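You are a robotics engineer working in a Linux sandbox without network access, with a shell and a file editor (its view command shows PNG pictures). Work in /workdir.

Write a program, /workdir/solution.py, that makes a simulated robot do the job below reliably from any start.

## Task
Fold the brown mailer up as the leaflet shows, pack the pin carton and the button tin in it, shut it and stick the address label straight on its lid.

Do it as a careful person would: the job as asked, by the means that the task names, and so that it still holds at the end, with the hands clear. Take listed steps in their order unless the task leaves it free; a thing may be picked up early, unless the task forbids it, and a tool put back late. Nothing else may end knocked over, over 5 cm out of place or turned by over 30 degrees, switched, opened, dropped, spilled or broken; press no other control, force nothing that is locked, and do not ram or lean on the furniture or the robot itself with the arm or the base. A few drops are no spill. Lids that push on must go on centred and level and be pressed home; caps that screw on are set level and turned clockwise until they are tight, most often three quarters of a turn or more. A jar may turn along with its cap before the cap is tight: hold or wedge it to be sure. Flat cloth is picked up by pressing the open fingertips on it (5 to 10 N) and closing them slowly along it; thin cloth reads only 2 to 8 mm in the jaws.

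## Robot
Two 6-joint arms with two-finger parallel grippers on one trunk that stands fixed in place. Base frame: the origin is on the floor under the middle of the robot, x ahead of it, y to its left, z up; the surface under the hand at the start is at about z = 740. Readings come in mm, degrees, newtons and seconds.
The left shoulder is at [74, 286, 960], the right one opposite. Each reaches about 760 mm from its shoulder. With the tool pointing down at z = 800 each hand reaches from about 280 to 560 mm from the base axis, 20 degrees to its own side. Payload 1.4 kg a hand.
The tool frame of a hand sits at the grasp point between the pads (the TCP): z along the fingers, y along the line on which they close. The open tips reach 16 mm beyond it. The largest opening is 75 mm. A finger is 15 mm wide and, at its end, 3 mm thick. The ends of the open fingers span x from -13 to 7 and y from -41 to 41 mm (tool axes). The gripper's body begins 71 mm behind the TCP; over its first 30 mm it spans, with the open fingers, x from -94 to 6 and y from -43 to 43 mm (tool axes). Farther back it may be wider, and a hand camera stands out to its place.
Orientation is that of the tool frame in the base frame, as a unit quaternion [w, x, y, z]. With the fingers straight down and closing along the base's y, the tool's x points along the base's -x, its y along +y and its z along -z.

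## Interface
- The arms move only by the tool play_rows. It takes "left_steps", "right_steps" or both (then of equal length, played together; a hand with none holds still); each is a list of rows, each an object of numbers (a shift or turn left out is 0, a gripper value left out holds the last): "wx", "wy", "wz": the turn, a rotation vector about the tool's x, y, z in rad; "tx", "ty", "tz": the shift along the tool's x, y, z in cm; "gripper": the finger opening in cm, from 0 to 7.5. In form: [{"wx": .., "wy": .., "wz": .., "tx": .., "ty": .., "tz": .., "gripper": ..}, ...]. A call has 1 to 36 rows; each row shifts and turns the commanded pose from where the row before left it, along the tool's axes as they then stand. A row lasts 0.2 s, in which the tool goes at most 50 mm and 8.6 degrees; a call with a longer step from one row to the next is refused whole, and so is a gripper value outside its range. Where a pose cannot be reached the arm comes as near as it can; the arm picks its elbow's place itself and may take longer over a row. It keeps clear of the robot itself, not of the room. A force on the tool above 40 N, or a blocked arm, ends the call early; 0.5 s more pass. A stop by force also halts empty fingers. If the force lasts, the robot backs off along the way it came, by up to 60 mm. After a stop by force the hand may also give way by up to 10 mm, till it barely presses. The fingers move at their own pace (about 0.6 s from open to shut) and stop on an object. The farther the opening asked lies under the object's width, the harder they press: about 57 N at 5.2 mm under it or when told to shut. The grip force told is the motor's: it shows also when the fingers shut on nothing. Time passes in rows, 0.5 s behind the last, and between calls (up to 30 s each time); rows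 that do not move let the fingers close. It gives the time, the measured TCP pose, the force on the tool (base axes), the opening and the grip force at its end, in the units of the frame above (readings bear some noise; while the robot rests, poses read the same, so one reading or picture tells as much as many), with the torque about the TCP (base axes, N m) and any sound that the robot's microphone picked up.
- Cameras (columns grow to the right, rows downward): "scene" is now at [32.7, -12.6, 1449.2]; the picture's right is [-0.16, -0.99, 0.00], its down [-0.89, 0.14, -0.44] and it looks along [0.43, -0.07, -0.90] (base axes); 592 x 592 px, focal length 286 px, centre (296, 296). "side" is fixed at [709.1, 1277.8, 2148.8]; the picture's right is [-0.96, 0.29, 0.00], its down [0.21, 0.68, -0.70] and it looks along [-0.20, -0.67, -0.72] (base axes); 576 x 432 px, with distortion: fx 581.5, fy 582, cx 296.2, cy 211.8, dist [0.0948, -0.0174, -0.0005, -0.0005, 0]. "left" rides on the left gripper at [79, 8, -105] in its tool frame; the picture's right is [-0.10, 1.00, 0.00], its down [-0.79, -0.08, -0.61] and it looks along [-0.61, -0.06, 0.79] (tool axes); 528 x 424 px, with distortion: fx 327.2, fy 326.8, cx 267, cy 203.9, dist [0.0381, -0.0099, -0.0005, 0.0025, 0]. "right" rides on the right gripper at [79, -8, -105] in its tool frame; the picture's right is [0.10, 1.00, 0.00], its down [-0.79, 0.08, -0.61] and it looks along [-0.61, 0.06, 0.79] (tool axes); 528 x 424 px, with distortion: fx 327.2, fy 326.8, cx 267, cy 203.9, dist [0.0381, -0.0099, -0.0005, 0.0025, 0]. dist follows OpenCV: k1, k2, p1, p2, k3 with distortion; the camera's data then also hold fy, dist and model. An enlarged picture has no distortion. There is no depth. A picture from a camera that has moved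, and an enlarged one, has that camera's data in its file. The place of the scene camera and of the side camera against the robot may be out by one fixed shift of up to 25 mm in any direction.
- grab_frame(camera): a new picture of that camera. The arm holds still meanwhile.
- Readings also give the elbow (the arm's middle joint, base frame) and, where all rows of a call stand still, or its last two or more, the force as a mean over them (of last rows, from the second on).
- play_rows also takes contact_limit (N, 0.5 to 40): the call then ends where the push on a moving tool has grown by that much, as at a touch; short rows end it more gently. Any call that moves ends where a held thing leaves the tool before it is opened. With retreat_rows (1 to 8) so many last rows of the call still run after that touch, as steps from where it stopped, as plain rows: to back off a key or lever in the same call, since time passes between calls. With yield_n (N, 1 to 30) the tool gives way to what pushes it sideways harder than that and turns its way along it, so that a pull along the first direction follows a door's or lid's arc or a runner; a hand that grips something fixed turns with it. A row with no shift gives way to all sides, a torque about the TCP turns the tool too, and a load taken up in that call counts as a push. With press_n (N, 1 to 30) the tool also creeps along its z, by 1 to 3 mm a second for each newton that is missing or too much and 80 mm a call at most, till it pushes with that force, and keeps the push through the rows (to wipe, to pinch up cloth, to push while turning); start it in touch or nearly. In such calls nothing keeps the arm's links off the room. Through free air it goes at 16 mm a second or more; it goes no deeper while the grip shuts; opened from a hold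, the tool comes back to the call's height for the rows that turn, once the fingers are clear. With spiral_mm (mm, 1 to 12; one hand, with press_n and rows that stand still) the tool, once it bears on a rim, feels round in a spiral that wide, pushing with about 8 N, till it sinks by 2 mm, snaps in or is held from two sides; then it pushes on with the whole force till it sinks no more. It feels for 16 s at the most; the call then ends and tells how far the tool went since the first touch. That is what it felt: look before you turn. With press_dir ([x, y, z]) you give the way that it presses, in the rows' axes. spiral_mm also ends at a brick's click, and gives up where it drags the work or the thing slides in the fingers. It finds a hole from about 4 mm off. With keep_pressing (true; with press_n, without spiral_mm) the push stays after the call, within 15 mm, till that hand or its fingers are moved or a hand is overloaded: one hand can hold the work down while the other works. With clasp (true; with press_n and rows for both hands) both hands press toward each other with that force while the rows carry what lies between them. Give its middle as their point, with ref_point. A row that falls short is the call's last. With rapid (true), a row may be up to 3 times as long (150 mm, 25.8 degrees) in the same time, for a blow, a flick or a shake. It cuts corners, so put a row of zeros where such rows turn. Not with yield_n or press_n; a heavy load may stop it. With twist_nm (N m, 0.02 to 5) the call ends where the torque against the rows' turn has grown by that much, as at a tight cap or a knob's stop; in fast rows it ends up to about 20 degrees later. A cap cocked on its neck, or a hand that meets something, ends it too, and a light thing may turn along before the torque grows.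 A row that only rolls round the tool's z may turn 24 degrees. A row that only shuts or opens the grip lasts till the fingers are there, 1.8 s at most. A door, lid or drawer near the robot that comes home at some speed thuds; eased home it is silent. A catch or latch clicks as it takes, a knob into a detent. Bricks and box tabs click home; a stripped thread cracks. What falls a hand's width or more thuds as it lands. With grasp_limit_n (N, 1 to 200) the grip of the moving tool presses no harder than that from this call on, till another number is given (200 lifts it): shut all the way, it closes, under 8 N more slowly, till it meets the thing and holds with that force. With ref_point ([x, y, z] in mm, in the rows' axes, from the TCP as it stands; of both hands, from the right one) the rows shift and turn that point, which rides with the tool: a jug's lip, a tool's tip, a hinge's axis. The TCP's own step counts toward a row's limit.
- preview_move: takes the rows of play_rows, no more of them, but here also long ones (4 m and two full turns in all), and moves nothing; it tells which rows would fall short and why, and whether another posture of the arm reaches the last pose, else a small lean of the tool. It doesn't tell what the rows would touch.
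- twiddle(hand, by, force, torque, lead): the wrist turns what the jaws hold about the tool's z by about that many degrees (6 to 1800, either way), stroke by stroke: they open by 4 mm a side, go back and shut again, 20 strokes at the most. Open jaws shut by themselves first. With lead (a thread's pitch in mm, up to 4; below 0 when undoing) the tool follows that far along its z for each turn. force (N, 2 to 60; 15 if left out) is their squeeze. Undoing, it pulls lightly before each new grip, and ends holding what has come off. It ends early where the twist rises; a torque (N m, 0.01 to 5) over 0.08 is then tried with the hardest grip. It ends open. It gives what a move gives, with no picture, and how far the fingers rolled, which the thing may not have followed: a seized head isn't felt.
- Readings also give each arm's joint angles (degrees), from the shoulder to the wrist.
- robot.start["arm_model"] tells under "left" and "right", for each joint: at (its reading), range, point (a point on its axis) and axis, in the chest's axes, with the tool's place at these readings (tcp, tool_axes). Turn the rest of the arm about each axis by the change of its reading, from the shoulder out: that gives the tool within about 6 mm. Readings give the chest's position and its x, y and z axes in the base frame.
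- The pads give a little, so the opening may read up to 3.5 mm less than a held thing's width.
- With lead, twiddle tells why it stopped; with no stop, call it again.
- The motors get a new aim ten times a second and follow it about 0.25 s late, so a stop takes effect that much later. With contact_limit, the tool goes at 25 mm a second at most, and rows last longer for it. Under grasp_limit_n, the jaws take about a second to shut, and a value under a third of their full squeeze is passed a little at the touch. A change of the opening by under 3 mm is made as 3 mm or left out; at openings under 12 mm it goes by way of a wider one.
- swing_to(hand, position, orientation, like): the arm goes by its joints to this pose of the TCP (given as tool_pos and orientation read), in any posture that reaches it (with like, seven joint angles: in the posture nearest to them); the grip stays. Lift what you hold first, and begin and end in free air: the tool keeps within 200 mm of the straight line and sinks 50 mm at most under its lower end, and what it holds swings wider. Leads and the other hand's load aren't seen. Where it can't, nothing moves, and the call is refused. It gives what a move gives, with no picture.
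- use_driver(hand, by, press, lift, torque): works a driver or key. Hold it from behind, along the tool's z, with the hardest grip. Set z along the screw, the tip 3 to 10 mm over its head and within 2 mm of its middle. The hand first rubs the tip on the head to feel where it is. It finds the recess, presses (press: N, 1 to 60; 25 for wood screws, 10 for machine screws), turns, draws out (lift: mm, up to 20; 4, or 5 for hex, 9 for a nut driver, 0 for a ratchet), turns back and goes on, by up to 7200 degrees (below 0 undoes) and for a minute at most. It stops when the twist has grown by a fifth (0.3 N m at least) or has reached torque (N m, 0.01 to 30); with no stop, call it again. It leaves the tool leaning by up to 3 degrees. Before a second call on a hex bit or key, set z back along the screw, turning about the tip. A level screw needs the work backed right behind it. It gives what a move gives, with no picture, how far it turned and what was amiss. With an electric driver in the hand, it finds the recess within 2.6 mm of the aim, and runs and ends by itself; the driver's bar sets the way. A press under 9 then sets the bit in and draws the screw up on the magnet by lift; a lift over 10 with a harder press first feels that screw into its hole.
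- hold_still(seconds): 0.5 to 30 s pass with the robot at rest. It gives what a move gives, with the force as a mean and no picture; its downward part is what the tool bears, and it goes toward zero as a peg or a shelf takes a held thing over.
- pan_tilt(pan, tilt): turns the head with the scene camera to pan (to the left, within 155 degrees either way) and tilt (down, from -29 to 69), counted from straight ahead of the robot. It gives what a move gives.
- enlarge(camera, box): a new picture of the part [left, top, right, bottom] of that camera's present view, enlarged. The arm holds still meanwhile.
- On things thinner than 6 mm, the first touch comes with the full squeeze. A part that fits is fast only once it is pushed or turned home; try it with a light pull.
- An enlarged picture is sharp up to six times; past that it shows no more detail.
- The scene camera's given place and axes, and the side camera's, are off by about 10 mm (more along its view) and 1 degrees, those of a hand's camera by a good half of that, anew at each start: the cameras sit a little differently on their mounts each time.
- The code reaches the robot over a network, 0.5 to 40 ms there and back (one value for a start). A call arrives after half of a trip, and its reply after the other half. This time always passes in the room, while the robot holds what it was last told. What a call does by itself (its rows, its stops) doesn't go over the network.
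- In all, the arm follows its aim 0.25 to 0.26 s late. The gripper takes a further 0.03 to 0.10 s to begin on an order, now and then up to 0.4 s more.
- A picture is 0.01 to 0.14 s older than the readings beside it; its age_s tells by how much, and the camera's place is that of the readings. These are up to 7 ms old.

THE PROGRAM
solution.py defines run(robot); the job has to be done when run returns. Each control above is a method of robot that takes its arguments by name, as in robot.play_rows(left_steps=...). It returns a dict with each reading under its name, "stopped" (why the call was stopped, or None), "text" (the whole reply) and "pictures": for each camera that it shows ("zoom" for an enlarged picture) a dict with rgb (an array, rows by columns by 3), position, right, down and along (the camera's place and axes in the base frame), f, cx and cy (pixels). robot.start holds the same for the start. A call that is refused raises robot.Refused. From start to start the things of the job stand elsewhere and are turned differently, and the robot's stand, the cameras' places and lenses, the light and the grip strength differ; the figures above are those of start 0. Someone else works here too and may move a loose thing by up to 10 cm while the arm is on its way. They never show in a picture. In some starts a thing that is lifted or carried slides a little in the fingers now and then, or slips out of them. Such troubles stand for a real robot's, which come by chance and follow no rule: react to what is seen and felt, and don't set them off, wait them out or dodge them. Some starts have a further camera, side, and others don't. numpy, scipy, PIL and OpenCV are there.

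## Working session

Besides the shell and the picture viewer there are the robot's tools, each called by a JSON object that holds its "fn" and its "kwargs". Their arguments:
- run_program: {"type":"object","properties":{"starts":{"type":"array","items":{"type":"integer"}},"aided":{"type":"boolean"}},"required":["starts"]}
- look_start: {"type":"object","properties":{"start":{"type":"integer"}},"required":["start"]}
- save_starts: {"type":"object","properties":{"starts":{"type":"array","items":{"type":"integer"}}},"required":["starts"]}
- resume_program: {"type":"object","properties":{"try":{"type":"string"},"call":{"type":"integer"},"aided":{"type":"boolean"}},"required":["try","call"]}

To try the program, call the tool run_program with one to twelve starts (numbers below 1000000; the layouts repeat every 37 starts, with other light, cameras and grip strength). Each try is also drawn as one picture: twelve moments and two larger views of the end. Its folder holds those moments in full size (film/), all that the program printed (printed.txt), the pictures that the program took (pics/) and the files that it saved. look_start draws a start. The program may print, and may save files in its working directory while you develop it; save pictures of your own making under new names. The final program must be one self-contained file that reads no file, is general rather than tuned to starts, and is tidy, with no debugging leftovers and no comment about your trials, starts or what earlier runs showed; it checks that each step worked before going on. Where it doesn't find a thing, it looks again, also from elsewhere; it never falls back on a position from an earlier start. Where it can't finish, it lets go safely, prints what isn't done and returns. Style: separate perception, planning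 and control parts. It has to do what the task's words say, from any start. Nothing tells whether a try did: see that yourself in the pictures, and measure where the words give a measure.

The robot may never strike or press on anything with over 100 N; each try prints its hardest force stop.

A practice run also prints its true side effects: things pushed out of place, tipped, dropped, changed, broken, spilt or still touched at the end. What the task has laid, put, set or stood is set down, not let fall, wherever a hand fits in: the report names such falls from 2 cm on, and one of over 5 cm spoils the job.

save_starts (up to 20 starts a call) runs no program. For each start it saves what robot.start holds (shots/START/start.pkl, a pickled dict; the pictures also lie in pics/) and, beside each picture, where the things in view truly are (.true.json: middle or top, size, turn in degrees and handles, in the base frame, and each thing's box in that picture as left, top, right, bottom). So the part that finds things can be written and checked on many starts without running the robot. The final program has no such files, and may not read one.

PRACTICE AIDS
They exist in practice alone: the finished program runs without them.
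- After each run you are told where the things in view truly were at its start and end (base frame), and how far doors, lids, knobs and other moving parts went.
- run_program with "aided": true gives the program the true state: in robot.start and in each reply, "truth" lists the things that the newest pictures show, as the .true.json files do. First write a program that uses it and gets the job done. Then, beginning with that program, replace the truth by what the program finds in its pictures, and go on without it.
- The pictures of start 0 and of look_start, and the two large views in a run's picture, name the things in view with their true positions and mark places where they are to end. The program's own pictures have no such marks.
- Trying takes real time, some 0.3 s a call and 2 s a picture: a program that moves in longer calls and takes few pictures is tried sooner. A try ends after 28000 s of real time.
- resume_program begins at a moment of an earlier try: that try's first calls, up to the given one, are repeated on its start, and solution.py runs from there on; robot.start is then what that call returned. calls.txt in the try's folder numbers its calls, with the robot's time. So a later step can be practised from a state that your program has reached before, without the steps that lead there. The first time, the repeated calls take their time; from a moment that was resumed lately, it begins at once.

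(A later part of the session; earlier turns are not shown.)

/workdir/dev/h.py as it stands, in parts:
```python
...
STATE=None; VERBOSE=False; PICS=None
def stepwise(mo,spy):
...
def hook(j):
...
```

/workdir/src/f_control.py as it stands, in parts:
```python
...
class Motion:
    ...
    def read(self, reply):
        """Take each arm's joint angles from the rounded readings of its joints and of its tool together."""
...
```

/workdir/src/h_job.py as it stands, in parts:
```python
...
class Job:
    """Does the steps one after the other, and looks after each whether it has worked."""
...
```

```bash
cd /workdir && cat src/f_control.py src/g_hands.py
```

```text
# =========================================================================== control: moving the arms

def eased(count):
    """Where, counted in rows of full pace, a move of so many rows is after each row if it starts and ends softly."""
    speeds = np.r_[0.2, 0.55, np.ones(max(0, count - 1)), 0.6, 0.28, 0.08]
    return np.cumsum(speeds) / speeds.sum() * count


class Motion:
    """Plays joint paths as rows, allowing for the joints' friction, and keeps the arms' state up to date."""

    DRAG = np.radians([0.05, 0.18, 0.15, 0.48, 0.52, 0.5])
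    GIVE = np.radians([0.19, 0.2, 0.16, 5, 5, 6.4]) / 1000  # how far each joint yields to a torque of 1 N mm

    def __init__(self, robot):
        self.robot = robot
        self.arms = [Arm(robot.start, hand) for hand in HANDS]
        self.command = {hand: tool_frame(robot.start, hand) for hand in HANDS}
        self.asked = {arm.hand: arm.opening for arm in self.arms}
        self.lead = {hand: np.zeros(6) for hand in HANDS}
        self.reply = robot.start
        self.clicks = 0

    def read(self, reply):
        """Take each arm's joint angles from the rounded readings of its joints and of its tool together."""
        self.reply = reply
        for arm in self.arms:
            rough, told = np.radians(reply[arm.hand + "_joint angles"])[JOINTS], tool_frame(reply, arm.hand)
            T, points, axes = linkage(rough, arm.side)
            J = np.vstack([np.cross(axes, T[:3, 3] - points).T / 80, axes.T, np.eye(6)])
            miss = np.r_[(told[:3, 3] - T[:3, 3]) / 80, rotvec(told[:3, :3] @ T[:3, :3].T), np.zeros(6)]
            q = rough + np.linalg.lstsq(J, miss, rcond=None)[0]
            arm.way = np.clip(arm.way + (q - arm.q) / np.radians(0.2), -1, 1)
            arm.q, arm.opening = q, reply[arm.hand + "_gripper_width"]

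    def rebase(self, *arms):
        """After a stop the robot's commands lie where the tools are."""
        for arm in arms:
            self.command[arm.hand], self.lead[arm.hand] = tool_frame(self.reply, arm.hand), np.zeros(6)
            self.asked[arm.hand], arm.aim = None, arm.q.copy()

    def trim(self, arm, share):
        """Put a share of a free arm's miss down to the robot's command lying elsewhere than thought."""
        told, aimed = linkage(np.array([arm.q, arm.aim]), arm.side)[0]
        command, twist = self.command[arm.hand], rotvec(told @ inverse(aimed))
        self.command[arm.hand] = frame(command[:3, 3] + share * (told - aimed)[:3, 3],
                                       rot(share * twist / 2) @ command[:3, :3])

    def row(self, arm, q, opening):
        hand, limit = arm.hand, np.radians(0.3)
        self.lead[hand] = np.clip(self.lead[hand] + 2 * (q - arm.aim), -self.DRAG, self.DRAG)
        goal = linkage(np.clip(q + self.lead[hand], LOW + limit, HIGH - limit), arm.side)[0]
        far, angle = gap(self.command[hand], goal)
        goal = blend(self.command[hand], goal, 1 / max(1, far / 49, angle / 8.4))
        step = inverse(self.command[hand]) @ goal
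        self.command[hand], arm.aim = goal, np.array(q)
        row = dict(zip(("wx", "wy", "wz", "tx", "ty", "tz"), map(float, np.r_[rotvec(step), step[:3, 3] / 10])))
        if opening is not None and opening != self.asked[hand]:
            self.asked[hand] = opening
            row["gripper"] = float(np.clip(opening / 10, 0, 7.5))
        return row

    def play(self, tracks, carrying=False, **options):
        """Play for one or both arms a track of (joint readings, opening); False if the robot stopped early.

        Card that gives way between the fingers ends a call as a lost load does, so the tracks are then taken up again.
        """
        done, count = 0, max(map(len, tracks.values()))
        while done < count:
            size = int(np.ceil((count - done) / np.ceil((count - done) / 36)))
            rows = {arm.hand + "_steps": [self.row(arm, *row) for row in track[done:done + size]] for arm, track in tracks.items()}
            self.read(self.robot.play_rows(**rows, **options))
            text = self.reply["text"]
            self.clicks += sum(line.count("click") for line in text.splitlines() if line.startswith("heard"))
            if self.reply["stopped"]:
                held = {arm: [(arm.aim, None)] * 2 for arm in self.arms if arm not in tracks}
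                emptied = re.search(r"row (\d+).*held thing left", text)
                self.rebase(*self.arms)
                if carrying or not (emptied and held and self.play(held, carrying=True)):
                    return False
                size = int(emptied[1])
            elif "now the measured" in text or "out of reach" in text:
                self.rebase(*tracks)
                return False
            done += size
        return True

    def glide(self, arm, rows, openings, wait=0, **options):
        """Play rows of joint readings with a soft start and end; the fingers move by 4 mm or more at a time."""
        opening = arm.opening if self.asked[arm.hand] is None else self.asked[arm.hand]
        table = np.vstack([np.r_[arm.aim, opening], np.c_[rows, np.broadcast_to(openings, len(rows))]])
        track, last = [], table[-1, -1]
        for *q, wanted in np.transpose([np.interp(eased(len(rows)), range(len(table)), column) for column in table.T]):
            if abs(wanted - opening) >= 4 or abs(wanted - last) < 0.01:
                opening = last if abs(wanted - last) < 4 else wanted
            track.append((q, opening))
        return self.play({arm: track + track[-1:] * round(wait / 0.2)}, **options)

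    def settle(self, arm, within=0.9):
        """Correct the command of an arm that stands in free air until its tool is where it was sent."""
        for _ in range(3):
            far, angle = gap(arm.aimed, arm.pose)
            if far < within and angle < 0.8:
                return
            self.trim(arm, 0.9)
            self.lead[arm.hand] = np.clip(self.lead[arm.hand] + (arm.aim - arm.q) / 2, -self.DRAG, self.DRAG)
            self.play({arm: [(arm.aim, None)] * 2})

    def loaded(self, arm, step, base):
        """The pose to aim at for the tool to stay at a step's pose and to exert its force there."""
        pose = base @ step.pose
        if step.force is None:
            return pose
        q = arm.reach(pose)[0]
        T, points, axes = linkage(q, arm.side)
        return arm.pose_at(q + self.GIVE * (np.cross(axes, apply(T, step.foot) - points) @ base[:3, :3] @ step.force))

    def follow(self, arm, steps, base):
        """Take a hand through steps that are given against base; False if the robot stopped early."""
        poses, openings = [arm.aimed], [arm.opening if self.asked[arm.hand] is None else self.asked[arm.hand]]
        for step, following in zip(steps, steps[1:] + [None]):
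            if arm.reach(base @ step.pose)[1] < -3:
                raise Trouble(f"the {arm.hand} arm cannot reach")
            part = between(poses[-1], self.loaded(arm, step, base), step.pace, 6)
            poses += list(part)
            openings += list(np.linspace(openings[-1], step.opening, len(part) + 1)[1:])
            if following and following.squeeze == step.squeeze and not (step.wait or step.exact):
                continue
            if not self.glide(arm, arm.reach(np.array(poses[1:]))[0], openings[1:], step.wait, grasp_limit_n=step.squeeze):
                return False
            if step.exact:
                self.settle(arm)
            poses, openings = poses[-1:], openings[-1:]
        return True

    def follow_together(self, courses, base):
        """Take both hands through their steps, keeping time with each other."""
        poses = {arm: [arm.aimed] for arm in courses}
        for steps in zip(*courses.values()):
            goals = {arm: self.loaded(arm, step, base) for arm, step in zip(courses, steps)}
            count = max(len(between(poses[arm][-1], goal, steps[0].pace, 6)) for arm, goal in goals.items())
            for arm, goal in goals.items():
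                poses[arm] += list(blend(poses[arm][-1], goal, np.arange(1, count + 1) / count))
        return self.play({arm: [(q, None) for q in arm.reach(np.array(each))[0]] for arm, each in poses.items()})


# =========================================================================== control: taking pictures

class Eyes:
    """Takes views, and keeps what has been learnt about the cameras."""

    def __init__(self, robot, arms):
        self.robot, self.arms = robot, {arm.hand: arm for arm in arms}
        pictures = robot.start["pictures"]
        self.lenses = {name: (each["f"], [each["cx"], each["cy"]], each["rgb"].shape[1::-1]) for name, each in pictures.items()}
        self.fixed = {name: camera_frame(each) for name, each in pictures.items() if name not in HANDS}
        self.balances = {}

    def view(self, camera, points=None):
        """What a camera sees, enlarged to some points if they are given."""
        arm, (f, middle, size) = self.arms.get(camera), self.lenses[camera]
        T, low, high = arm.camera_at(arm.q, arm.way) if arm else self.fixed[camera], np.zeros(2), np.array(size)
        if points is not None:
            local = apply(inverse(T), points)
            pixels = local[:, :2] / np.maximum(local[:, 2:], 1) * f + middle
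            low = np.clip(pixels.min(0), 0, high - 60)
            high = np.clip(pixels.max(0), low + 60, high)
        picture = self.robot.enlarge(camera=camera, box=[int(each) for each in (*low, *high)])["pictures"]["zoom"]
        balls = [each.balls(each.q + each.strain(each.q), each.opening)[0] for each in self.arms.values()]
        view = View(picture, T, balls, self.balances.get(camera))
        self.balances[camera] = view.balance
        return view


# =========================================================================== control: working with the hands

class Hands:
    """Carries plans out."""

    def __init__(self, motion, planner):
        self.motion, self.planner, self.world, self.arms = motion, planner, planner.world, motion.arms

    def travel(self, arm, goal, opening=75):
        """Take an arm through free air to the joint readings goal."""
        for _ in range(2):
            if np.abs(goal - arm.aim).max() < 1e-3:
                return
            narrow = min(opening, arm.opening)
            rows = np.vstack([arm.aim, self.planner.path(arm, goal, narrow)])
            if self.motion.glide(arm, np.vstack([rows[1:], goal]), [narrow] * (len(rows) - 1) + [opening]):
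                return self.motion.trim(arm, 0.7)
            self.motion.glide(arm, rows[norm(rows - arm.q).argmin()::-1][:4], narrow)
        raise Trouble(f"the {arm.hand} arm is blocked")

    def carry(self, arm, pose, load):
        """Take a hand and the points of its load to a pose; False if the robot stopped on the way."""
        rows = self.planner.path(arm, arm.reach(pose)[0], arm.opening, load)
        return self.motion.glide(arm, rows, 0, carrying=True)

    def park(self, arm):
        self.travel(arm, self.planner.parked(arm))

    def make_way(self, arm, poses):
        """Park the other arm if it stands where an arm is to go."""
        other = self.planner.other(arm)
        if apart(arm.balls(arm.reach(poses)[0], 75), other.standing).min() < 50:
            self.park(other)

    def go(self, arm, goal):
        self.make_way(arm, arm.pose_at(goal))
        self.travel(arm, goal)

    def back_off(self, arm):
        """Let go, and draw the fingers out the way they point."""
        opening = min(75, arm.opening + 16) if arm.opening > 1 else 0
        for _ in range(3):
            out = frame(15 * EZ) @ arm.aimed @ frame(-65 * EZ)
            self.motion.play({arm: [(arm.aim, opening)] * 3}, grasp_limit_n=200)
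            if self.motion.glide(arm, arm.reach(between(arm.aimed, out, 12, 6))[0], opening):
                return

    def work(self, arm, steps):
        """Follow steps that are given against the mailer's base, and back off if that fails."""
        done = self.motion.follow(arm, steps, self.world.mailer.base)
        if not done:
            self.back_off(arm)
        return done

    def approach(self, arm, stroke):
        base = self.world.mailer.base
        self.travel(arm, arm.reach(base @ stroke.poses[0])[0], stroke.openings[0])

    def begin(self, arm, stroke):
        self.approach(arm, stroke)
        return self.work(arm, stroke.work[1:])

    def perform(self, plan):
        """Do a stroke, with the other hand holding the mailer or out of the way; False if the robot stopped early."""
        world, (arm, stroke, helper, hold) = self.world, plan
        self.make_way(helper or arm, world.mailer.base @ (hold or stroke).poses)
        if hold:
            if not self.begin(helper, hold):
                return False
            world.mailer = hold.work[-1].shape or world.mailer
        done = self.begin(arm, stroke) and self.work(arm, stroke.leave)
        if done:
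            world.mailer = stroke.leave[-1].shape or world.mailer
        if hold:
            self.make_way(helper, world.mailer.base @ hold.poses)
            self.work(helper, hold.leave)
        world.mailer = world.mailer.but(heel=0)
        return done

    def drag(self, strokes):
        """Slide the mailer under the fingertips of both hands."""
        base = self.world.mailer.base
        self.make_way(self.arms[0], base @ strokes[self.arms[0]].poses[:3])
        pressing = list(takewhile(lambda arm: self.begin(arm, strokes[arm]), self.arms))
        done = len(pressing) == 2 and self.motion.follow_together({arm: strokes[arm].leave[:-2] for arm in pressing}, base)
        for arm in pressing:
            if done:
                self.work(arm, strokes[arm].leave[-2:])
            else:
                self.back_off(arm)
        return done


# =========================================================================== control: looking about

class Lookout:
    """Brings the cameras to where they see something, and keeps the world up to date."""

    def __init__(self, eyes, hands):
        self.eyes, self.hands, self.planner, self.world, self.arms = eyes, hands, hands.planner, hands.world, hands.arms

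    def watch(self, aside=0):
        """Put both hands where their cameras overlook the mailer."""
        goals = {arm: self.planner.vantage(arm, aside) for arm in self.arms}
        for arm in sorted(goals, key=lambda arm: -apart(arm.balls(goals[arm], 75), self.planner.other(arm).standing)[0]):
            self.hands.go(arm, goals[arm])

    def overviews(self):
        """Views of the table, first from the fixed cameras and then from the hands as they go over it."""
        for camera in self.eyes.fixed:
            yield self.eyes.view(camera, rectangle(700, 1400) + [500, 0, TABLE])
        for (x, y), arm in product(((430, 330), (430, 80), (300, 480), (560, 400)), self.arms):
            self.hands.go(arm, self.planner.looks_down(arm, np.array([x, y * arm.side, TABLE]), (400, 460))[0])
            yield self.eyes.view(arm.hand)

    def find_blank(self):
        for view in self.overviews():
            mailer, share = locate([view], Mailer([410, 40, 0]), 270, 180)
            if share > 0.6:
                return mailer
        raise Trouble("the mailer is not to be seen")

    def sight_blank(self, camera, within):
        """A camera's frame against the flat mailer, with its covariance."""
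        mailer = self.world.mailer
        view = self.eyes.view(camera, widened(mailer.corners, within) if camera in self.eyes.fixed else None)
        view.T = mailer.base @ inverse(locate([view], mailer, within, 0)[0].base) @ view.T
        spread = camera_by_blank(view, mailer)
        return inverse(mailer.base) @ view.T, spread

    def calibrate(self):
        """Measure the errors of the arms and of the cameras, with the flat mailer as the target."""
        self.watch()
        world, sightings = self.world, []
        world.mailer = self.find_blank()
        for arm in self.arms:
            self.hands.park(self.planner.other(arm))
            for count, q in enumerate(self.planner.round_trip(arm, apply(world.mailer.base, 50 * EY), 12)):
                self.hands.travel(arm, q)
                camera, spread = self.sight_blank(arm.hand, 90 if count < 4 else 45)
                if spread is not None:
                    sightings.append(Sighting(arm, arm.q, arm.way, camera, spread))
                    if count in (0, 3):
                        world.mailer = calibrate(self.arms, sightings, world.mailer)
            self.hands.park(arm)
        world.mailer = calibrate(self.arms, sightings, world.mailer)
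        for name in self.eyes.fixed:
            camera, spread = self.sight_blank(name, 60)
            self.eyes.fixed[name] = world.mailer.base @ camera

    def survey(self):
        """Find the table's edge and all that stands on it."""
        views = list(islice(self.overviews(), len(self.eyes.fixed) + 2))
        self.world.edge = find_table_edge(views)
        self.world.things["leaflet"] = find_leaflet(views) or self.world.things["leaflet"]
        self.find_label()
        for name in ITEMS:
            self.find_item(name)

    def spot(self, view, name, near, within):
        view.hide(self.world.things["leaflet"])
        return find_thing(view, name, near, within)

    def find(self, name, z, last, tolerance):
        """Frame of a thing, which is looked for from close by: where it was last seen, then wherever it seems to be."""
        def guesses():
            if last is not None:
                yield np.r_[last[:2, 3], z]
            for view in self.overviews():
                T, error = self.spot(view, name, [420, 0, z], 680)
                if error < 18:
                    yield T[:3, 3]

        for near in guesses():
            arm = min(self.arms, key=lambda arm: norm(arm.shoulder - near))
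            for q in self.planner.looks_down(arm, near, (240, 290)):
                self.hands.go(arm, q)
                T, error = self.spot(self.eyes.view(arm.hand, widened(near[None], 130)), name, near, 150)
                if error < tolerance:
                    return T
        raise Trouble(f"the {name} is not to be seen")

    def find_item(self, name):
        world, last = self.world, self.world.things.get(name)
        packed = last is not None and world.mailer.holds(last)
        T = self.find(name, TABLE + ITEM_HEIGHT / 2 + CARD * packed, last and last.T, 16 if packed else 7)
        world.things[name] = Prism(T, rectangle(*ITEMS[name]), ITEM_HEIGHT)

    def find_label(self):
        world = self.world
        world.label = self.find("label", TABLE + FEEDER_HEIGHT, world.label, 5)
        world.things["feeder"] = Prism(world.label @ frame([0, 28, -FEEDER_HEIGHT / 2]), rectangle(120, 143), FEEDER_HEIGHT)

    def look(self):
        """See where the mailer is and how it is folded."""
        self.watch()
        views = [self.eyes.view(camera, widened(self.world.mailer.corners, 60)) for camera in self.eyes.lenses]
        self.world.mailer = track(views, self.world.mailer)
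```

```bash
cd /workdir && cat src/h_job.py dev/h.py exp/s1.py exp/w1.py mk.sh
```

```text
# =========================================================================== control: the job

class Job:
    """Does the steps one after the other, and looks after each whether it has worked."""

    def __init__(self, robot):
        self.motion, self.world = Motion(robot), World()
        self.arms = self.motion.arms
        self.planner = Planner(self.world, self.arms)
        self.hands = Hands(self.motion, self.planner)
        self.lookout = Lookout(Eyes(robot, self.arms), self.hands)

    @property
    def mailer(self):
        return self.world.mailer

    def slide(self, route):
        """Slide the mailer along a route, as far as the hands can go."""
        plan, place = self.planner.tow(route)
        if plan:
            done = self.hands.perform(plan)
        else:
            strokes, place = self.planner.drag(route)
            done = self.hands.drag(strokes)
        if done:
            self.world.mailer = self.mailer.but(place)
        self.lookout.look()

    def prepare(self, what, ways, **options):
        """A plan for one of the strokes that ways gives, the mailer being slid to where it can be made."""
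        for _ in range(6):
            strokes, holds = ways()
            plan = self.planner.here(strokes, holds, **options)
            if plan:
                return plan
            route = self.planner.route(strokes, holds, **options)
            if route is None:
                break
            self.slide(route)
        raise Trouble("there is no room on the table for " + what)

    def achieve(self, what, done, ways, tries=4):
        """Repeat the strokes that ways gives until done says so."""
        for _ in range(tries):
            if not done():
                self.hands.perform(self.prepare(what, ways))
                self.lookout.look()
        if not done():
            raise Trouble(what + " did not work")

    def lay_out(self):
        """Turn the flat mailer so that its front is towards the robot."""
        for _ in range(6):
            route = self.planner.route(lifts(self.mailer, "front", [58]))
            if route is None or norm((route[-1] - route[0]) * [1, 1, 4]) < 50:
                return
            self.slide(route)

    def raise_walls(self):
        for name in ("front", "back"):
            self.achieve(f"lifting the {name} wall", lambda: self.mailer[name] > RAISED,
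                         lambda: (lifts(self.mailer, name), None), 6)
        for name in ("back", "front"):
            tops = iter(range(153, 200, 2))
            self.achieve(f"folding the {name} wall", lambda: self.mailer[name] > 83,
                         lambda: wall_pushes(self.mailer, name, next(tops)))

    def turn_ears(self):
        for name in ("back_earR", "front_earR", "back_earL", "front_earL"):
            self.achieve("turning an ear in", lambda: self.mailer[name] > 68,
                         lambda: with_holds(self.mailer, ear_pushes(self.mailer, name, 145)))

    def close_side(self, letter):
        def ways():
            if self.mailer["outer" + letter] < 32:
                return side_lifts(self.mailer, letter)
            if self.mailer["back"] < 84:
                return wall_pushes(self.mailer, "back", 94)
            return roll_overs(self.mailer, letter)
        self.achieve("closing a side", lambda: self.mailer.side_is_home(letter), ways, 8)

    def pack(self, name, x, squeeze):
        def drops(pitch=31):
            return item_drops(self.mailer, item_grip(pitch), ITEMS[name][1], squeeze, x)

        things, here = self.world.things, self.planner.here
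        for _ in range(8):
            self.lookout.find_item(name)
            if self.mailer.holds(things[name]):
                del things[name]
                return
            self.prepare("packing", lambda: (drops(), None), spare=ITEMS)
            plans = (here(item_picks(self.mailer, things[name], pitch, squeeze), spare=[name], arms=[arm])
                     for pitch, arm in product((31, 27, 35), self.arms) if here(drops(pitch), spare=ITEMS, arms=[arm]))
            plan = next(filter(None, plans), None)
            if plan:
                self.transfer(name, plan, x, squeeze)
            else:
                plan, shift = self.planner.fetch(name)
                self.hands.perform(plan)
                things[name] = things[name].at(frame(shift) @ things[name].T)
        raise Trouble(f"packing the {name} did not work")

    def transfer(self, name, plan, x, squeeze):
        arm, width, base = plan.arm, ITEMS[name][1], self.mailer.base
        self.hands.perform(plan)
        if abs(arm.opening - width) > 6:
            self.hands.work(arm, [step._replace(opening=75) for step in plan.stroke.work[::-1]])
            return
        item = self.world.things.pop(name)
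        grip = inverse(item.T) @ base @ plan.stroke.work[-1].pose
        drop = self.planner.here(item_drops(self.mailer, grip, width, squeeze, x), spare=ITEMS, arms=[arm]).stroke
        self.hands.carry(arm, base @ drop.poses[0], apply(inverse(grip), item.outline - ITEM_HEIGHT / 2 * EZ))
        self.hands.work(arm, drop.steps[1:])
        self.world.things[name] = item.at(base @ drop.work[-1].pose @ inverse(grip))

    def fold_wing(self, letter):
        def ways():
            strokes = pinch_folds(self.mailer, name, [104]) if self.mailer[name] < 45 else wing_squeezes(self.mailer, letter)
            return strokes, wall_holds(self.mailer, self.mailer)
        name = "wing" + letter
        self.achieve("folding a wing", lambda: self.mailer[name] > 88, ways)

    def shut_lid(self):
        def ways():
            if self.mailer["lid"] > 63 and self.mailer["tuck"] > 85:
                return lid_presses(self.mailer), None
            if self.mailer["lid"] > 15:
                return tuck_ins(self.mailer)
            if self.mailer["tuck"] < 28:
                return tuck_folds(self.mailer)
            if self.mailer["tuck"] < 54:
                return top_pushes(self.mailer, "tuck", 116, 38)
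            return top_pushes(self.mailer, "lid", 58, 84)
        self.achieve("shutting the lid", lambda: self.mailer["lid"] > 87, ways, 8)

    def stick_label(self):
        def picks(arm):
            plans = {grip: self.planner.here(label_picks(self.mailer, label, grip), spare=["feeder"], arms=[arm]) for grip in LABEL_GRIPS}
            return {grip: plan for grip, plan in plans.items() if plan}

        def ways():
            lays.update({lay: grip for grip in grips for lay in label_lays(self.mailer, grip)})
            return label_dabs(self.mailer, [(0, 22)]), list(lays)
        self.lookout.find_label()
        label, lays = self.world.label, {}
        arm = max(self.arms, key=lambda arm: len(picks(arm)))
        grips, presser = picks(arm), self.planner.other(arm)
        if not grips:
            raise Trouble("the label is out of reach")
        _, press, _, lay = self.prepare("sticking the label on", ways, arms=[presser])
        self.hands.perform(picks(arm)[lays[lay]])
        base = self.mailer.base
        self.hands.make_way(arm, base @ lay.poses)
        self.hands.carry(arm, base @ lay.poses[0], TIP + [[-30, 0, LABEL_FREE], [30, 0, LABEL_FREE]])
        self.hands.work(arm, lay.work[1:])
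        self.hands.begin(presser, press)
        self.hands.work(arm, lay.leave)
        self.hands.work(presser, press.leave)
        self.hands.perform(self.planner.here(label_dabs(self.mailer, list(product((-18, 18), (34, 17, 0, -17, -35))))))

# ---- dev harness
import pickle,time,re,base64,zlib,io
np.set_printoptions(suppress=True,linewidth=200,precision=1,legacy="1.25")
NM={'front wall':'front','back wall':'back','lid':'lid','tuck flap':'tuck'}
for a,b in (('left','L'),('right','R')):
    NM.update({a+' outer wall':'outer'+b,a+' wall top':'top'+b,a+' inner wall':'inner'+b,a+' back ear':'back_ear'+b,a+' front ear':'front_ear'+b,a+' lid wing':'wing'+b})
def sh(f): return ' '.join(f"{k.replace('front_ear','fe').replace('back_ear','be').replace('outer','o').replace('inner','i').replace('top','t').replace('wing','w')}={v:.0f}" for k,v in f.items() if abs(v)>1.5)
class Spy:
    def __init__(s,r): s.r=r; s.start=r.start; s.n=0; s.zooms=0; s.tr={}; s.ang={}; s.note(r.start); s.ims=[]; s.cams={}; s.t=0
    def note(s,r):
        s.seen={}; s.t=r.get('time_s',getattr(s,'t',0))
        for t in r.get('truth',[]):
            s.tr[t['name']]=t
            if t['name'][13:] in NM: s.seen[NM[t['name'][13:]]]=t['now']
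        s.ang.update(s.seen)
    def __getattr__(s,k):
        def f(**kw):
            s.n+=1; s.zooms+=k=="enlarge"; r=getattr(s.r,k)(**kw); s.note(r)
            if k=='play_rows':
                ex=[l for l in r['text'].split('\n') if l and not re.match(r'(left_|right_|time_s|chest|head|left joints|right joints|truth|stops so far)',l)]
                if ex: print('   !',s.n,str(ex)[:230])
            return r
        return f
    def mailer(s):
        b=s.tr['brown mailer']; return Mailer([*b['centre'][:2],b['yaw']],**s.ang)
    def pic(s,tag,cams=('scene','side'),c=None,rad=200):
        c=apply(JOBS[0].mailer.base,[0,20,50]) if c is None else c
        for cam in cams:
            if cam in HANDS: im=s.grab_frame(camera=cam)['pictures'][cam]['rgb']
            else:
                if cam not in s.cams:
                    try: s.cams[cam]=s.grab_frame(camera=cam)['pictures'][cam]
                    except Exception: s.cams[cam]=None
                p=s.cams[cam]
                if p is None: continue
                d=c-p['position'];z=d@p['along'];u=d@p['right']/z*p['f']+p['cx'];v=d@p['down']/z*p['f']+p['cy'];w=rad/z*p['f']
                im=s.enlarge(camera=cam,box=[int(u-w),int(v-w*.75),int(u+w),int(v+w*.75)])['pictures']['zoom']['rgb']
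            im=cv2.cvtColor(im,cv2.COLOR_RGB2BGR);h=im.shape[0];k=min(h,int(im.shape[1]*.75));im=cv2.resize(im[(h-k)//2:(h+k)//2],(400,300),interpolation=cv2.INTER_AREA)
            cv2.putText(im,tag,(3,14),0,.5,(0,255,255),1);s.ims.append(im)
    def done(s):
        if s.ims:
            n=min(4,len(s.ims))
            ims=s.ims+[0*s.ims[0]]*(-len(s.ims)%n);cv2.imwrite('m.png',np.vstack([np.hstack(ims[i:i+n]) for i in range(0,len(ims),n)]))
class P_(pickle.Pickler):
    def persistent_id(s,o):
        if isinstance(o,Spy): return 'spy'
        if isinstance(o,type) and globals().get(o.__name__) is o and o.__module__==__name__: return o.__name__
class U_(pickle.Unpickler):
    def persistent_load(s,k): return s.spy if k=='spy' else globals()[k]
SUM=[]; QLOG=[]
def say(*a): print(*a); SUM.append(' '.join(map(str,a)))
STATE=None; VERBOSE=False; PICS=None
def stepwise(mo,spy):
    f=Motion.follow
    def follow(self,arm,steps,base,**kw):
        if not VERBOSE or len(steps)>30: return f(self,arm,steps,base,**kw)
        for st in steps:
            old=dict(spy.ang); ok=f(self,arm,[st],base,**kw); r=self.reply; m=spy.mailer(); iB=inverse(m.base)
            print(f"    {spy.n} {arm.hand[0]} tip={apply(iB@arm.pose,TIP).round()} e={(iB[:3,:3]@(apply(arm.pose,TIP)-apply(arm.aimed,TIP))).round()} F={(iB[:3,:3]@r[arm.hand+'_ft_force']).round()} w={arm.opening:.0f}/{r[arm.hand+'_finger_force']:.0f} B={apply(inverse(base),m.base[:3,3])[:2].round()},{wrap(m.place[2]-bearing(base[:3,0])):.0f},{spy.tr['brown mailer']['tilt']}",sh({k:v for k,v in spy.seen.items() if abs(v-old.get(k,0))>1}))
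            if PICS and len(steps)>3: spy.pic(str(spy.n),PICS,rad=150)
            if not ok: return False
        return True
    Motion.follow=follow
VLOG=[]; LOOKS=[]; SPY=[]; JOBS=[]
_vi=View.__init__
def _vinit(s,picture,T,balls=(),balance=None):
    s.k=SPY[0].zooms-1
    VLOG.append(dict(k=s.k,n=SPY[0].n,p={k:v for k,v in picture.items() if k!='rgb'},T=T,balls=balls,balance=balance)); _vi(s,picture,T,balls,balance)
View.__init__=_vinit
def dump(): pickle.dump(dict(views=VLOG,looks=LOOKS),open('log.pkl','wb'))
def save(s):
    spy=SPY[0]; b=io.BytesIO(); r=s.motion.reply; s.motion.reply={k:v for k,v in r.items() if k!='pictures'}
    P_(b).dump((s.__dict__,spy.n,spy.tr,spy.ang)); open(f'ck{spy.n}.txt','w').write('STATE='+repr(base64.b64encode(zlib.compress(b.getvalue())))+'\n')
_pf=Hands.perform
def perform(s,plan,*a,**k):
    T=plan.stroke.poses[0]; print(f"  do {plan.arm.hand[0]} z={T[:3,2].round(1)} at={T[:3,3].round()} n={len(plan.stroke.steps)}",'hold '+str(plan.hold.poses[2][:3,3].round()) if plan.hold else '')
    return _pf(s,plan,*a,**k)
Hands.perform=perform
TRUST=False
def hook(j):
    spy=SPY[0]; look=Lookout.look; cal=Lookout.calibrate; fi=Lookout.find_item; fl=Lookout.find_label
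    def true(n):
        t=spy.tr[n]; return j.D@level_frame([*t['centre'][:2],t['yaw']],t['centre'][2])
    def tm():
        T=true('brown mailer'); return spy.mailer().but([*T[:2,3],bearing(T[:3,0])])
    j_=dict(last=None)
    def calibrate_(s):
        cal(s)
        if spy.tr: j.D=j.mailer.base@inverse(spy.mailer().base); print('cal',j.mailer.place,spy.mailer().place,round(spy.t))
        save(j)
    def look_(s,*a,**k):
        n0=len(VLOG); pred=j.mailer
        if not TRUST: globals()['track']=lambda views,m,*a,**k:m
        look(s,*a,**k); est=j.mailer; t=tm() if spy.tr else est; last=getattr(j,'last',pred)
        LOOKS.append(dict(views=list(range(n0,len(VLOG))),n=spy.n,things={k:(v.T,v.outline,v.thickness) for k,v in j.world.things.items()},tilt=spy.tr['brown mailer']['tilt'] if spy.tr else 0,**{k:(m.place,m.folds) for k,m in dict(pred=pred,est=est,true=t,last=last).items()}))
        if not TRUST: j.world.mailer=t
        j.last=j.mailer
        err=sh({k:est[k]-t[k] for k in t.folds if abs(est[k]-t[k])>3})+(' P'+str(est.place-t.place) if norm((est.place-t.place)[:2])>2.5 or abs(wrap(est.place[2]-t.place[2]))>1 else '')
        say(f"#{spy.n} t={spy.t:.0f}",t.place.round() if gap(t.base,last.base)[0]>3 else '',sh({k:v+1e-3*0 for k,v in t.folds.items() if abs(v-last[k])>2.5}),'TILT' if LOOKS[-1]['tilt']>3 else '','ERR '+err if TRUST and err else ''); save(j); dump()
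        if LOOKS[-1]['tilt']>8: raise KeyError('tilted')
    def cmp(n,T):
        if n in spy.tr: d=inverse(true(n))@T; print('   ',n,'err',d[:2,3],round(wrap(bearing(d[:3,0]),180),1),'at',true(n)[:3,3].round())
    def fi_(s,n,*a,**k): fi(s,n,*a,**k); cmp(n,j.world.things[n].T)
    def fl_(s): fl(s); cmp('address label',j.world.label)
    Lookout.look,Lookout.calibrate,Lookout.find_item,Lookout.find_label=look_,calibrate_,fi_,fl_
    globals().update(true=true,tm=tm)
def run(robot):
    spy=Spy(robot); SPY.append(spy); job=Job(spy); hook(job); JOBS.append(job); t0=time.time(); stepwise(job.motion,spy)
    if STATE:
        u=U_(io.BytesIO(zlib.decompress(base64.b64decode(STATE)))); u.spy=spy
        d,spy.n,tr,ang=u.load(); job.__dict__.update(d); spy.tr={**tr,**spy.tr}; spy.ang={**ang,**spy.ang}
    try: main(job,spy)
    except Exception:
        import traceback; print(traceback.format_exc()[-400:] if 'Trouble' not in traceback.format_exc()[-100:] else traceback.format_exc()[-80:])
    dump(); spy.done(); print('real',round(time.time()-t0),'cpu',round(time.process_time()))
def main(j,spy):
    if not STATE: j.lookout.calibrate()
    if j.world.label is None: j.lookout.survey(); print('edge',j.world.edge,'leaf',j.world.things['leaflet'].T[:3,3]); j.lookout.look()
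    if max(j.mailer['front'],j.mailer['back'])<5: j.lay_out()
    j.raise_walls(); j.turn_ears()
    j.close_side('L'); j.close_side('R')
    if 'button tin' in j.world.things: j.pack('button tin',34,12)
    if 'pin carton' in j.world.things: j.pack('pin carton',-32,6)
    j.lookout.look()
    j.fold_wing('R'); j.fold_wing('L')
    j.shut_lid()
    j.stick_label(); spy.pic('l'); print(apply(inverse(tm().base),true('address label')[:3,3]),spy.tr['address label']['yaw']-spy.mailer().place[2])
    j.lookout.look()
def main(j,spy):
    global VERBOSE,PICS
    VERBOSE=True; PICS=('side',)
    j.hands.perform(j.planner.here(*wall_pushes(j.mailer,'front',153))); j.lookout.look()
#!/bin/bash
# mk.sh exp/file [run call]
cd /workdir; cat src/*.py dev/h.py ${2:+runs/$2/ck$3.txt} $1 > solution.py; python3 -m py_compile solution.py
```

```bash
cd /workdir && python3 - <<'E'
s=open('dev/h.py').read()
s=s.replace("job=Job(spy); hook(job); JOBS.append(job); t0=time.time(); stepwise(job.motion,spy)","job=Job.__new__(Job) if STATE else Job(spy); hook(job); JOBS.append(job); t0=time.time(); stepwise(None,spy)")
open('dev/h.py','w').write(s)
E
cat dev/lib.py dev/ed.py dev/off.py; cat runs/104_start4/printed.txt | cut -c1-200 | head -70; ./mk.sh exp/w1.py 104_start4 235
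```

```text
import sys,pickle,re,glob,json,time
for _f in sorted(glob.glob('/workdir/src/*.py')): exec(compile(open(_f).read(),_f,'exec'))
np.set_printoptions(suppress=True,linewidth=200,precision=1,legacy="1.25")
def layout(i):
    o={}
    for f in glob.glob(f'/workdir/shots/{i}/pics/*.true.json'):
        d=json.load(open(f)); d=d if isinstance(d,list) else d.get('things',d)
        for t in d: o[t['name']]=t
    return o
def shot(i): return pickle.load(open(f'/workdir/shots/{i}/start.pkl','rb'))
def offline(i,edge=300,leaf=760):
    st=shot(i);tr=layout(i);W=World()
    for n in ('pin carton','button tin'):
        if n in tr: t=tr[n]; W.things[n]=Prism(level_frame([*t['centre'][:2],t['yaw']],748.5),rectangle(*t['size'][:2]),17)
    if 'address label' in tr: t=tr['address label']; W.things['feeder']=Prism(level_frame([*t['centre'][:2],t['yaw']],777.5)@frame([0,28,0]),rectangle(120,143),75)
    W.things['leaflet']=Prism(frame([leaf+30,30,880]),rectangle(60,420),280)
    W.edge=np.array([1,0,-float(edge)]); b=tr['brown mailer']; W.mailer=Mailer([*b['centre'][:2],b['yaw']])
    return W,Planner(W,[Arm(st,h) for h in HANDS])
def settle_plan(W,P,ways,say=True):
    for k in range(8):
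        t=time.time();s,h=ways(W.mailer);p=P.here(s,h)
        if p:
            if say: print(' ok',p.arm.hand,p.stroke.poses[0][:3,2],p.stroke.poses[0][:3,3],W.mailer.place,'hold' if p.hold else '',p.hold.poses[2][:3,3] if p.hold else '',round(time.time()-t,1))
            return p
        p,pl=P.shift(s,h)
        if say: print('   drag',p.arm.hand,pl,'lift' if (pl==W.mailer.place).all() else 'press' if p.stroke.work[-1].force is not None else 'grip',round(time.time()-t,1))
        W.mailer=(p.stroke.leave[-1].shape or W.mailer).but(pl)
    raise Trouble('drags')
def selfcheck(st,m):
    out=[]
    for s,p in zip(st.steps,Arm.hand_balls(st.poses,st.openings)):
        R=Arm.RADII[:len(p)]; sh=s.shape or m
        d=sh.distances(p)-R; d[among(st.touches)|sh.flat,:34]=999; a,b=np.unravel_index(d.argmin(),d.shape)
        out.append(f"{d.min():.0f}:{list(PANELS)[a]}/{b}")
    return ' '.join(out)
def reachmap(P,S,arm=1,rs=range(300,640,40),step=15):
    a=P.arms[arm]; print('yaw-bearing ',' '.join(f'{y:4d}' for y in range(-180,180,step)))
    for r in rs:
        b=-30*a.side; pl=np.array([[a.shoulder[0]+r*cosd(b),a.shoulder[1]+r*sind(b),y+b] for y in range(-180,180,step)])
        sl=np.max([P.slack(a,st,level_frame(pl,741.4)) for st in S],0); print(f'{r:11d} ',' '.join(f'{s:4.0f}' if s>2.5 else '   .' for s in sl))
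def load_ck(run,n):
    import io,zlib,base64
    class U(pickle.Unpickler):
        def persistent_load(s,k): return globals().get(k)
    g={}; exec(open(f'/workdir/runs/{run}/ck{n}.txt').read(),g)
    return U(io.BytesIO(zlib.decompress(base64.b64decode(g['STATE'])))).load()[0]
def placemap(P,S,H=None,xs=(380,440,500,560),ys=(-80,0,80),step=20,margin=0):
    th=P.world.things; P.world.things={}; e=P.world.edge; P.world.edge=np.array([1,0,-320.])
    print('     yaw ',' '.join(f'{y:4d}' for y in range(-180,180,step)))
    for x in xs:
        for y in ys:
            out=[]
            for yaw in range(-180,180,step):
                p=P.choose(S,H,level_frame([[x,y,yaw]],741.4),margin)[1]
                out.append('   '+(p.arm.hand[0] if p else '.'))
            print(f'{x:4d} {y:4d}',' '.join(out))
    P.world.things=th; P.world.edge=e
def chk(P,S,H=None): p=P.here(S,H); print(len(S),H and len(H),P.here(S) is not None,p and (p.arm.hand,p.stroke.poses[2][:3,2]),p and p.hold and p.hold.poses[2][:3,2:].T.ravel()); return p
def pairs(P,S,H):
    b=P.world.mailer.base
    def fit(X): return [(a,s,P.try_stroke(a,s,b,0)) for a in P.arms for s in X if P.slack(a,s,b[None])[0]>2.5 and P.try_stroke(a,s,b,0) is not None]
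    out=[]
    for (a,s,B),(h,t,O) in product(fit(S),fit(H)):
        if a is not h:
            D=norm(B[:,:,None]-O[len(t.work)-1])-Arm.RADII[:,None]-Arm.RADII
            out.append((D.min().round(),np.unravel_index(D.argmin(),D.shape),a.hand,s.poses[2][:3,2],t.poses[2][:3,2:].T.ravel()))
    for o in sorted(out,key=lambda o:-o[0])[:4]: print(o)
def pm(P,S,H=None,xs=(400,440,480),ys=(-60,0,60),tag=''):
    W=P.world; print(tag,len(S),H and len(H)); th,e=W.things,W.edge; W.things={}; W.edge=np.array([1,0,-320.])
    for x in xs:
        print(x,' | '.join(''.join((lambda p:(p.arm.hand[0] if p else '.'))(P.choose(S,H,level_frame([[x,y,yaw]],741.4),4)[1]).translate(str.maketrans('lr.','LR_') if yaw==-90 else {}) for yaw in range(-170,0,10)) for y in ys))
    W.things,W.edge=th,e
def load_views(path):
    d=pickle.load(open(path if path[0]=='/' else f'/workdir/runs/{path}.pkl','rb')); V=[]
    for e in d['views']:
        v=View({**e['p'],'rgb':cv2.imdecode(e['png'],1)},e['T'],[np.pad(b,((0,60-len(b)),(0,0)),'edge') for b in e['balls']],e['balance']); v.tag=e['tag']; V.append(v)
    return V,d
def draw(v,m=None,w=None,text='',polys=()):
    im=np.clip(v.colours*1.2,0,255).astype('u1')[...,::-1].copy(); im[v.free==0,0]=160; k=(w or im.shape[1])/im.shape[1]; im=cv2.resize(im,None,fx=k,fy=k,interpolation=cv2.INTER_AREA if k<1 else cv2.INTER_CUBIC)
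    if m is not None:
        E=visible_edges(v,panel_frames(m))
        for p_,b in zip(E.pixels,E.bare): cv2.circle(im,tuple((((p_+.5)*k-.5)*8).astype(int)),6,(0,0,255) if b else (255,255,0),-1,cv2.LINE_AA,3)
    for P in polys: cv2.polylines(im,[(((v.project(P)+.5)*k-.5)*8).astype('i4')],True,(0,255,255),1,cv2.LINE_AA,3)
    cv2.putText(im,text or getattr(v,'tag',''),(3,14),0,.5,(0,255,255),1); return im
def sheet(ims,cols,out='/tmp/m.png'):
    H=max(i.shape[0] for i in ims); W=max(i.shape[1] for i in ims); M=np.zeros((-(-len(ims)//cols)*H,cols*W,3),'u1')
    for k,i in enumerate(ims): M[k//cols*H:,k%cols*W:][:i.shape[0],:i.shape[1]]=i
    cv2.imwrite(out,M)
def offline(i):
    st=shot(i);tr=layout(i);W=World(); A=[Arm(st,h) for h in HANDS]; V=[]; b=tr['brown mailer']; W.mailer=m=Mailer([*b['centre'][:2],b['yaw']])
    for c,p in st['pictures'].items():
        if c in HANDS: continue
        v=View(p,camera_frame(p),[a.balls(a.q,75)[0] for a in A])
        for a in A: v.cover(np.linspace(*linkage(a.q,a.side)[1][1:3],5),np.full(5,75.)); v.cover(a.balls(a.q,75)[0,52:57],np.full(5,70.))
        m2,sh=locate([v],m,60,0); v.T=m.base@inverse(m2.base)@v.T; V.append(v)
    W.edge=find_table_edge(V[:1]); W.things['leaflet']=find_leaflet(V)
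    for n in ('pin carton','button tin'):
        if n in tr: t=tr[n]; W.things[n]=Prism(level_frame([*t['centre'][:2],t['yaw']],748.5),rectangle(*t['size'][:2]),17)
    if 'address label' in tr: t=tr['address label']; W.label=level_frame([*t['centre'][:2],t['yaw']],815); W.things['feeder']=Prism(W.label@frame([0,28,-37.5]),rectangle(120,143),75)
    return W,Planner(W,A)
def topview(W,ms=(),text=''):
    im=np.zeros((200,300,3),'u1'); f=lambda P:(np.c_[(675-P[:,1])/4.5,(930-P[:,0])/4.5]*8).astype('i4')
    im[:int((930+W.edge[2])/4.5)]=(40,70,40)
    for n,s in W.things.items():
        if s: cv2.fillPoly(im,[f(apply(s.T,s.outline-(110*EZ if n=='leaflet' else 0)))],(200,200,200),8,3)
    for m,c in zip(ms,[(60,120,190),(0,255,255),(255,255,0),(255,0,255)]*9):
        for n in PANELS: cv2.polylines(im,[f(apply(m.base@m.folded(n),HULLS[n]))],True,c,1,8,3)
    cv2.putText(im,text,(3,14),0,.5,(0,255,255),1); return im
class Log:
    def __init__(s,run):
        s.dir=glob.glob(f'/workdir/runs/{run}*')[0]; s.__dict__.update(pickle.load(open(s.dir+'/log.pkl','rb'))); s.files=sorted(glob.glob(s.dir+'/pics/*zoom.png'),key=lambda f:int(f.split('/')[-1].split('_')[0]))
    def view(s,i):
        e=s.views[i]; v=View({**e['p'],'rgb':cv2.imread(s.files[e['k']])[...,::-1]},e['T'],[np.pad(b,((0,60-len(b)),(0,0)),'edge') for b in e['balls']],e['balance']); v.tag=str(i); return v
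    def m(s,k,w='true'): p,f=s.looks[k][w]; return Mailer(p,**f)
def edit(p,*pairs):
    import glob
    p=p if '/' in p else glob.glob('/workdir/src/'+p+'*')[0]
    s=open(p).read()
    for x in pairs:
        if len(x)==2:
            assert x[0] in s,(p,x[0]); s=s.replace(*x)
        else:
            a=s.index(x[0]); b=s.index(x[1],a) if x[1] else len(s); s=s[:a]+x[2]+s[b:]
    open(p,'w').write(s)
exec(open('/workdir/dev/lib.py').read())
class Fake:
    def __init__(s,st): s.start=st
class FM(Motion):
    rows=0
    def play(s,tracks,carrying=False,**o):
        for a,t in tracks.items():
            a.aim=np.array(t[-1][0]); a.q=a.aim.copy()
            if t[-1][1] is not None: a.opening=s.asked[a.hand]=t[-1][1]
            if o.get('grasp_limit_n') in (6,12) and a.opening==0: a.opening=51
        s.rows+=len(t)+3; return True
Lookout.look=lambda s,*a,**k:s.watch()
def _fi(s,n): s.hands.go(s.arms[0],s.planner.looks_down(s.arms[0],s.world.things[n].T[:3,3],(240,290))[0])
def _fl(s): s.hands.go(s.arms[1],s.planner.looks_down(s.arms[1],s.world.label[:3,3],(240,290))[0])
Lookout.find_item,Lookout.find_label=_fi,_fl
OUT=[]; _pf=Hands.perform
def perform(s,plan,*a,**k):
    r=_pf(s,plan); OUT.append(plan.arm.hand[0]); m=s.world.mailer
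    if plan.hold and 'front' in plan.hold.touches: s.world.mailer=m.but(front=min(m['front'],90))
    return r
Hands.perform=perform
class Off(Job):
    def __init__(s,i):
        Job.__init__(s,Fake(shot(i))); s.motion.__class__=FM; s.world.__dict__.update(offline(i)[0].__dict__); OUT.clear(); s.out=OUT
        for a in s.arms: s.hands.park(a)
    def slide(s,r):
        Job.slide(s,r); p=s.mailer.place; s.out.append(f'({p[0]:.0f},{p[1]:.0f},{wrap(p[2]):.0f})')
def go(i):
    j=Off(i); t=time.process_time()
    try:
        for n,f in (('',j.lay_out),('W',j.raise_walls),('E',j.turn_ears),('S',lambda:[j.close_side(c) for c in 'LR']),('P',lambda:[j.pack('button tin',34,12),j.pack('pin carton',-32,6)]),
                ('Wi',lambda:[j.fold_wing(c) for c in 'RL']),('T',j.shut_lid),('L',j.stick_label)):
            j.out.append(' '+n+':'); f()
    except Exception as e:
        j.out.append(' FAIL '+repr(e)); pickle.dump((j.mailer.place,j.mailer.folds,[a.aim for a in j.arms]),open(f'/tmp/fail{i}.pkl','wb'))
        if not isinstance(e,Trouble): import traceback; traceback.print_exc()
    print(i,''.join(j.out),f'sim {j.motion.rows*.2:.0f} cpu {time.process_time()-t:.0f}',flush=True)
if __name__=='__main__':
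    from multiprocessing import Pool
    Pool(2).map(go,[int(a) for a in sys.argv[1:]] or range(37),1)
cal [ 395.2 -144.4   20.8] [ 403. -144.   21.] 116
    address label err [0.7 0. ] 1.2 at [ 297. -378.  815.]
    pin carton err [3.8 1.8] 0.0 at [399. 366. 748.]
    button tin err [2.5 2.4] 0.4 at [249. 284. 748.]
edge [   1.    0. -164.] leaf [ 692.5 -136.   846.3]
#81 t=144    
#96 t=193 [325. -44. -63.]   
#109 t=226 [346. -23. -77.]   
  do l z=[ 0.3  0.  -0.9] at=[-64. -83.  76.] n=12 
#127 t=276  front=18  
  do l z=[ 0.3  0.  -0.9] at=[-64. -82.  76.] n=12 
#144 t=324  front=37  
  do l z=[ 0. -0. -1.] at=[-102.   82.   74.] n=12 
#161 t=371  back=33  
#174 t=403 [368.  -3. -88.]   
#187 t=433 [370.  -0. -89.]   
  do r z=[-1.   0.  -0.3] at=[183. 157.  61.] n=19 hold [-184.    0.   18.]
#204 t=484 [341.   4. -98.] back=63  
  do r z=[-0.8 -0.2 -0.5] at=[173. 139. 124.] n=17 hold [-184.    0.   18.]
#221 t=537  back=96 beR=-38 beL=-39  
#235 t=578 [424.  -0. -91.]   
  do r z=[ 0.4  0.6 -0.7] at=[  15. -146.   64.] n=19 hold [-196.    0.   18.]
#250 t=623 [456.  -2. -82.] front=54  
  do l z=[ 0.4  0.7 -0.5] at=[  10. -145.   67.] n=17 hold [196.  -0.  18.]
#267 t=671 [472.   1. -86.] front=70  
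  do l z=[ 0.   0.8 -0.5] at=[ -40. -141.   78.] n=16 hold [184.  -0.  18.]
#282 t=716 [475.   2. -87.] front=95 feR=-40 feL=-40  
#295 t=751 [456.  -1. -98.]   
#308 t=783 [453.  -2. -99.]   
  do r z=[-0.8 -0.2 -0.6] at=[143. 106.  98.] n=13 hold [-184.   -1.   18.]
#325 t=827  back=81 beR=81  
  do r z=[-0.4 -0.1 -0.9] at=[122. -92. 118.] n=13 hold [-184.   -1.   18.]
#341 t=866 [467.  -5. -96.]   
  do r z=[-0.6 -0.1 -0.8] at=[159. -70. 109.] n=13 hold [-180.    0.   18.]
#358 t=906 [482.  -4. -91.] feR=5  
  do r z=[-0.6 -0.1 -0.8] at=[161. -66. 109.] n=13 hold [-180.    0.   18.]
#373 t=943 [495.  -2. -88.]   
  do r z=[-0.3  0.2 -0.9] at=[146. -88. 116.] n=13 hold [-180.    0.   18.]
#390 t=982 [511.   1. -83.]   
uble(what + " did not work")
<run_path>.Trouble: turning an ear in did not work

real 1033 cpu 54
```

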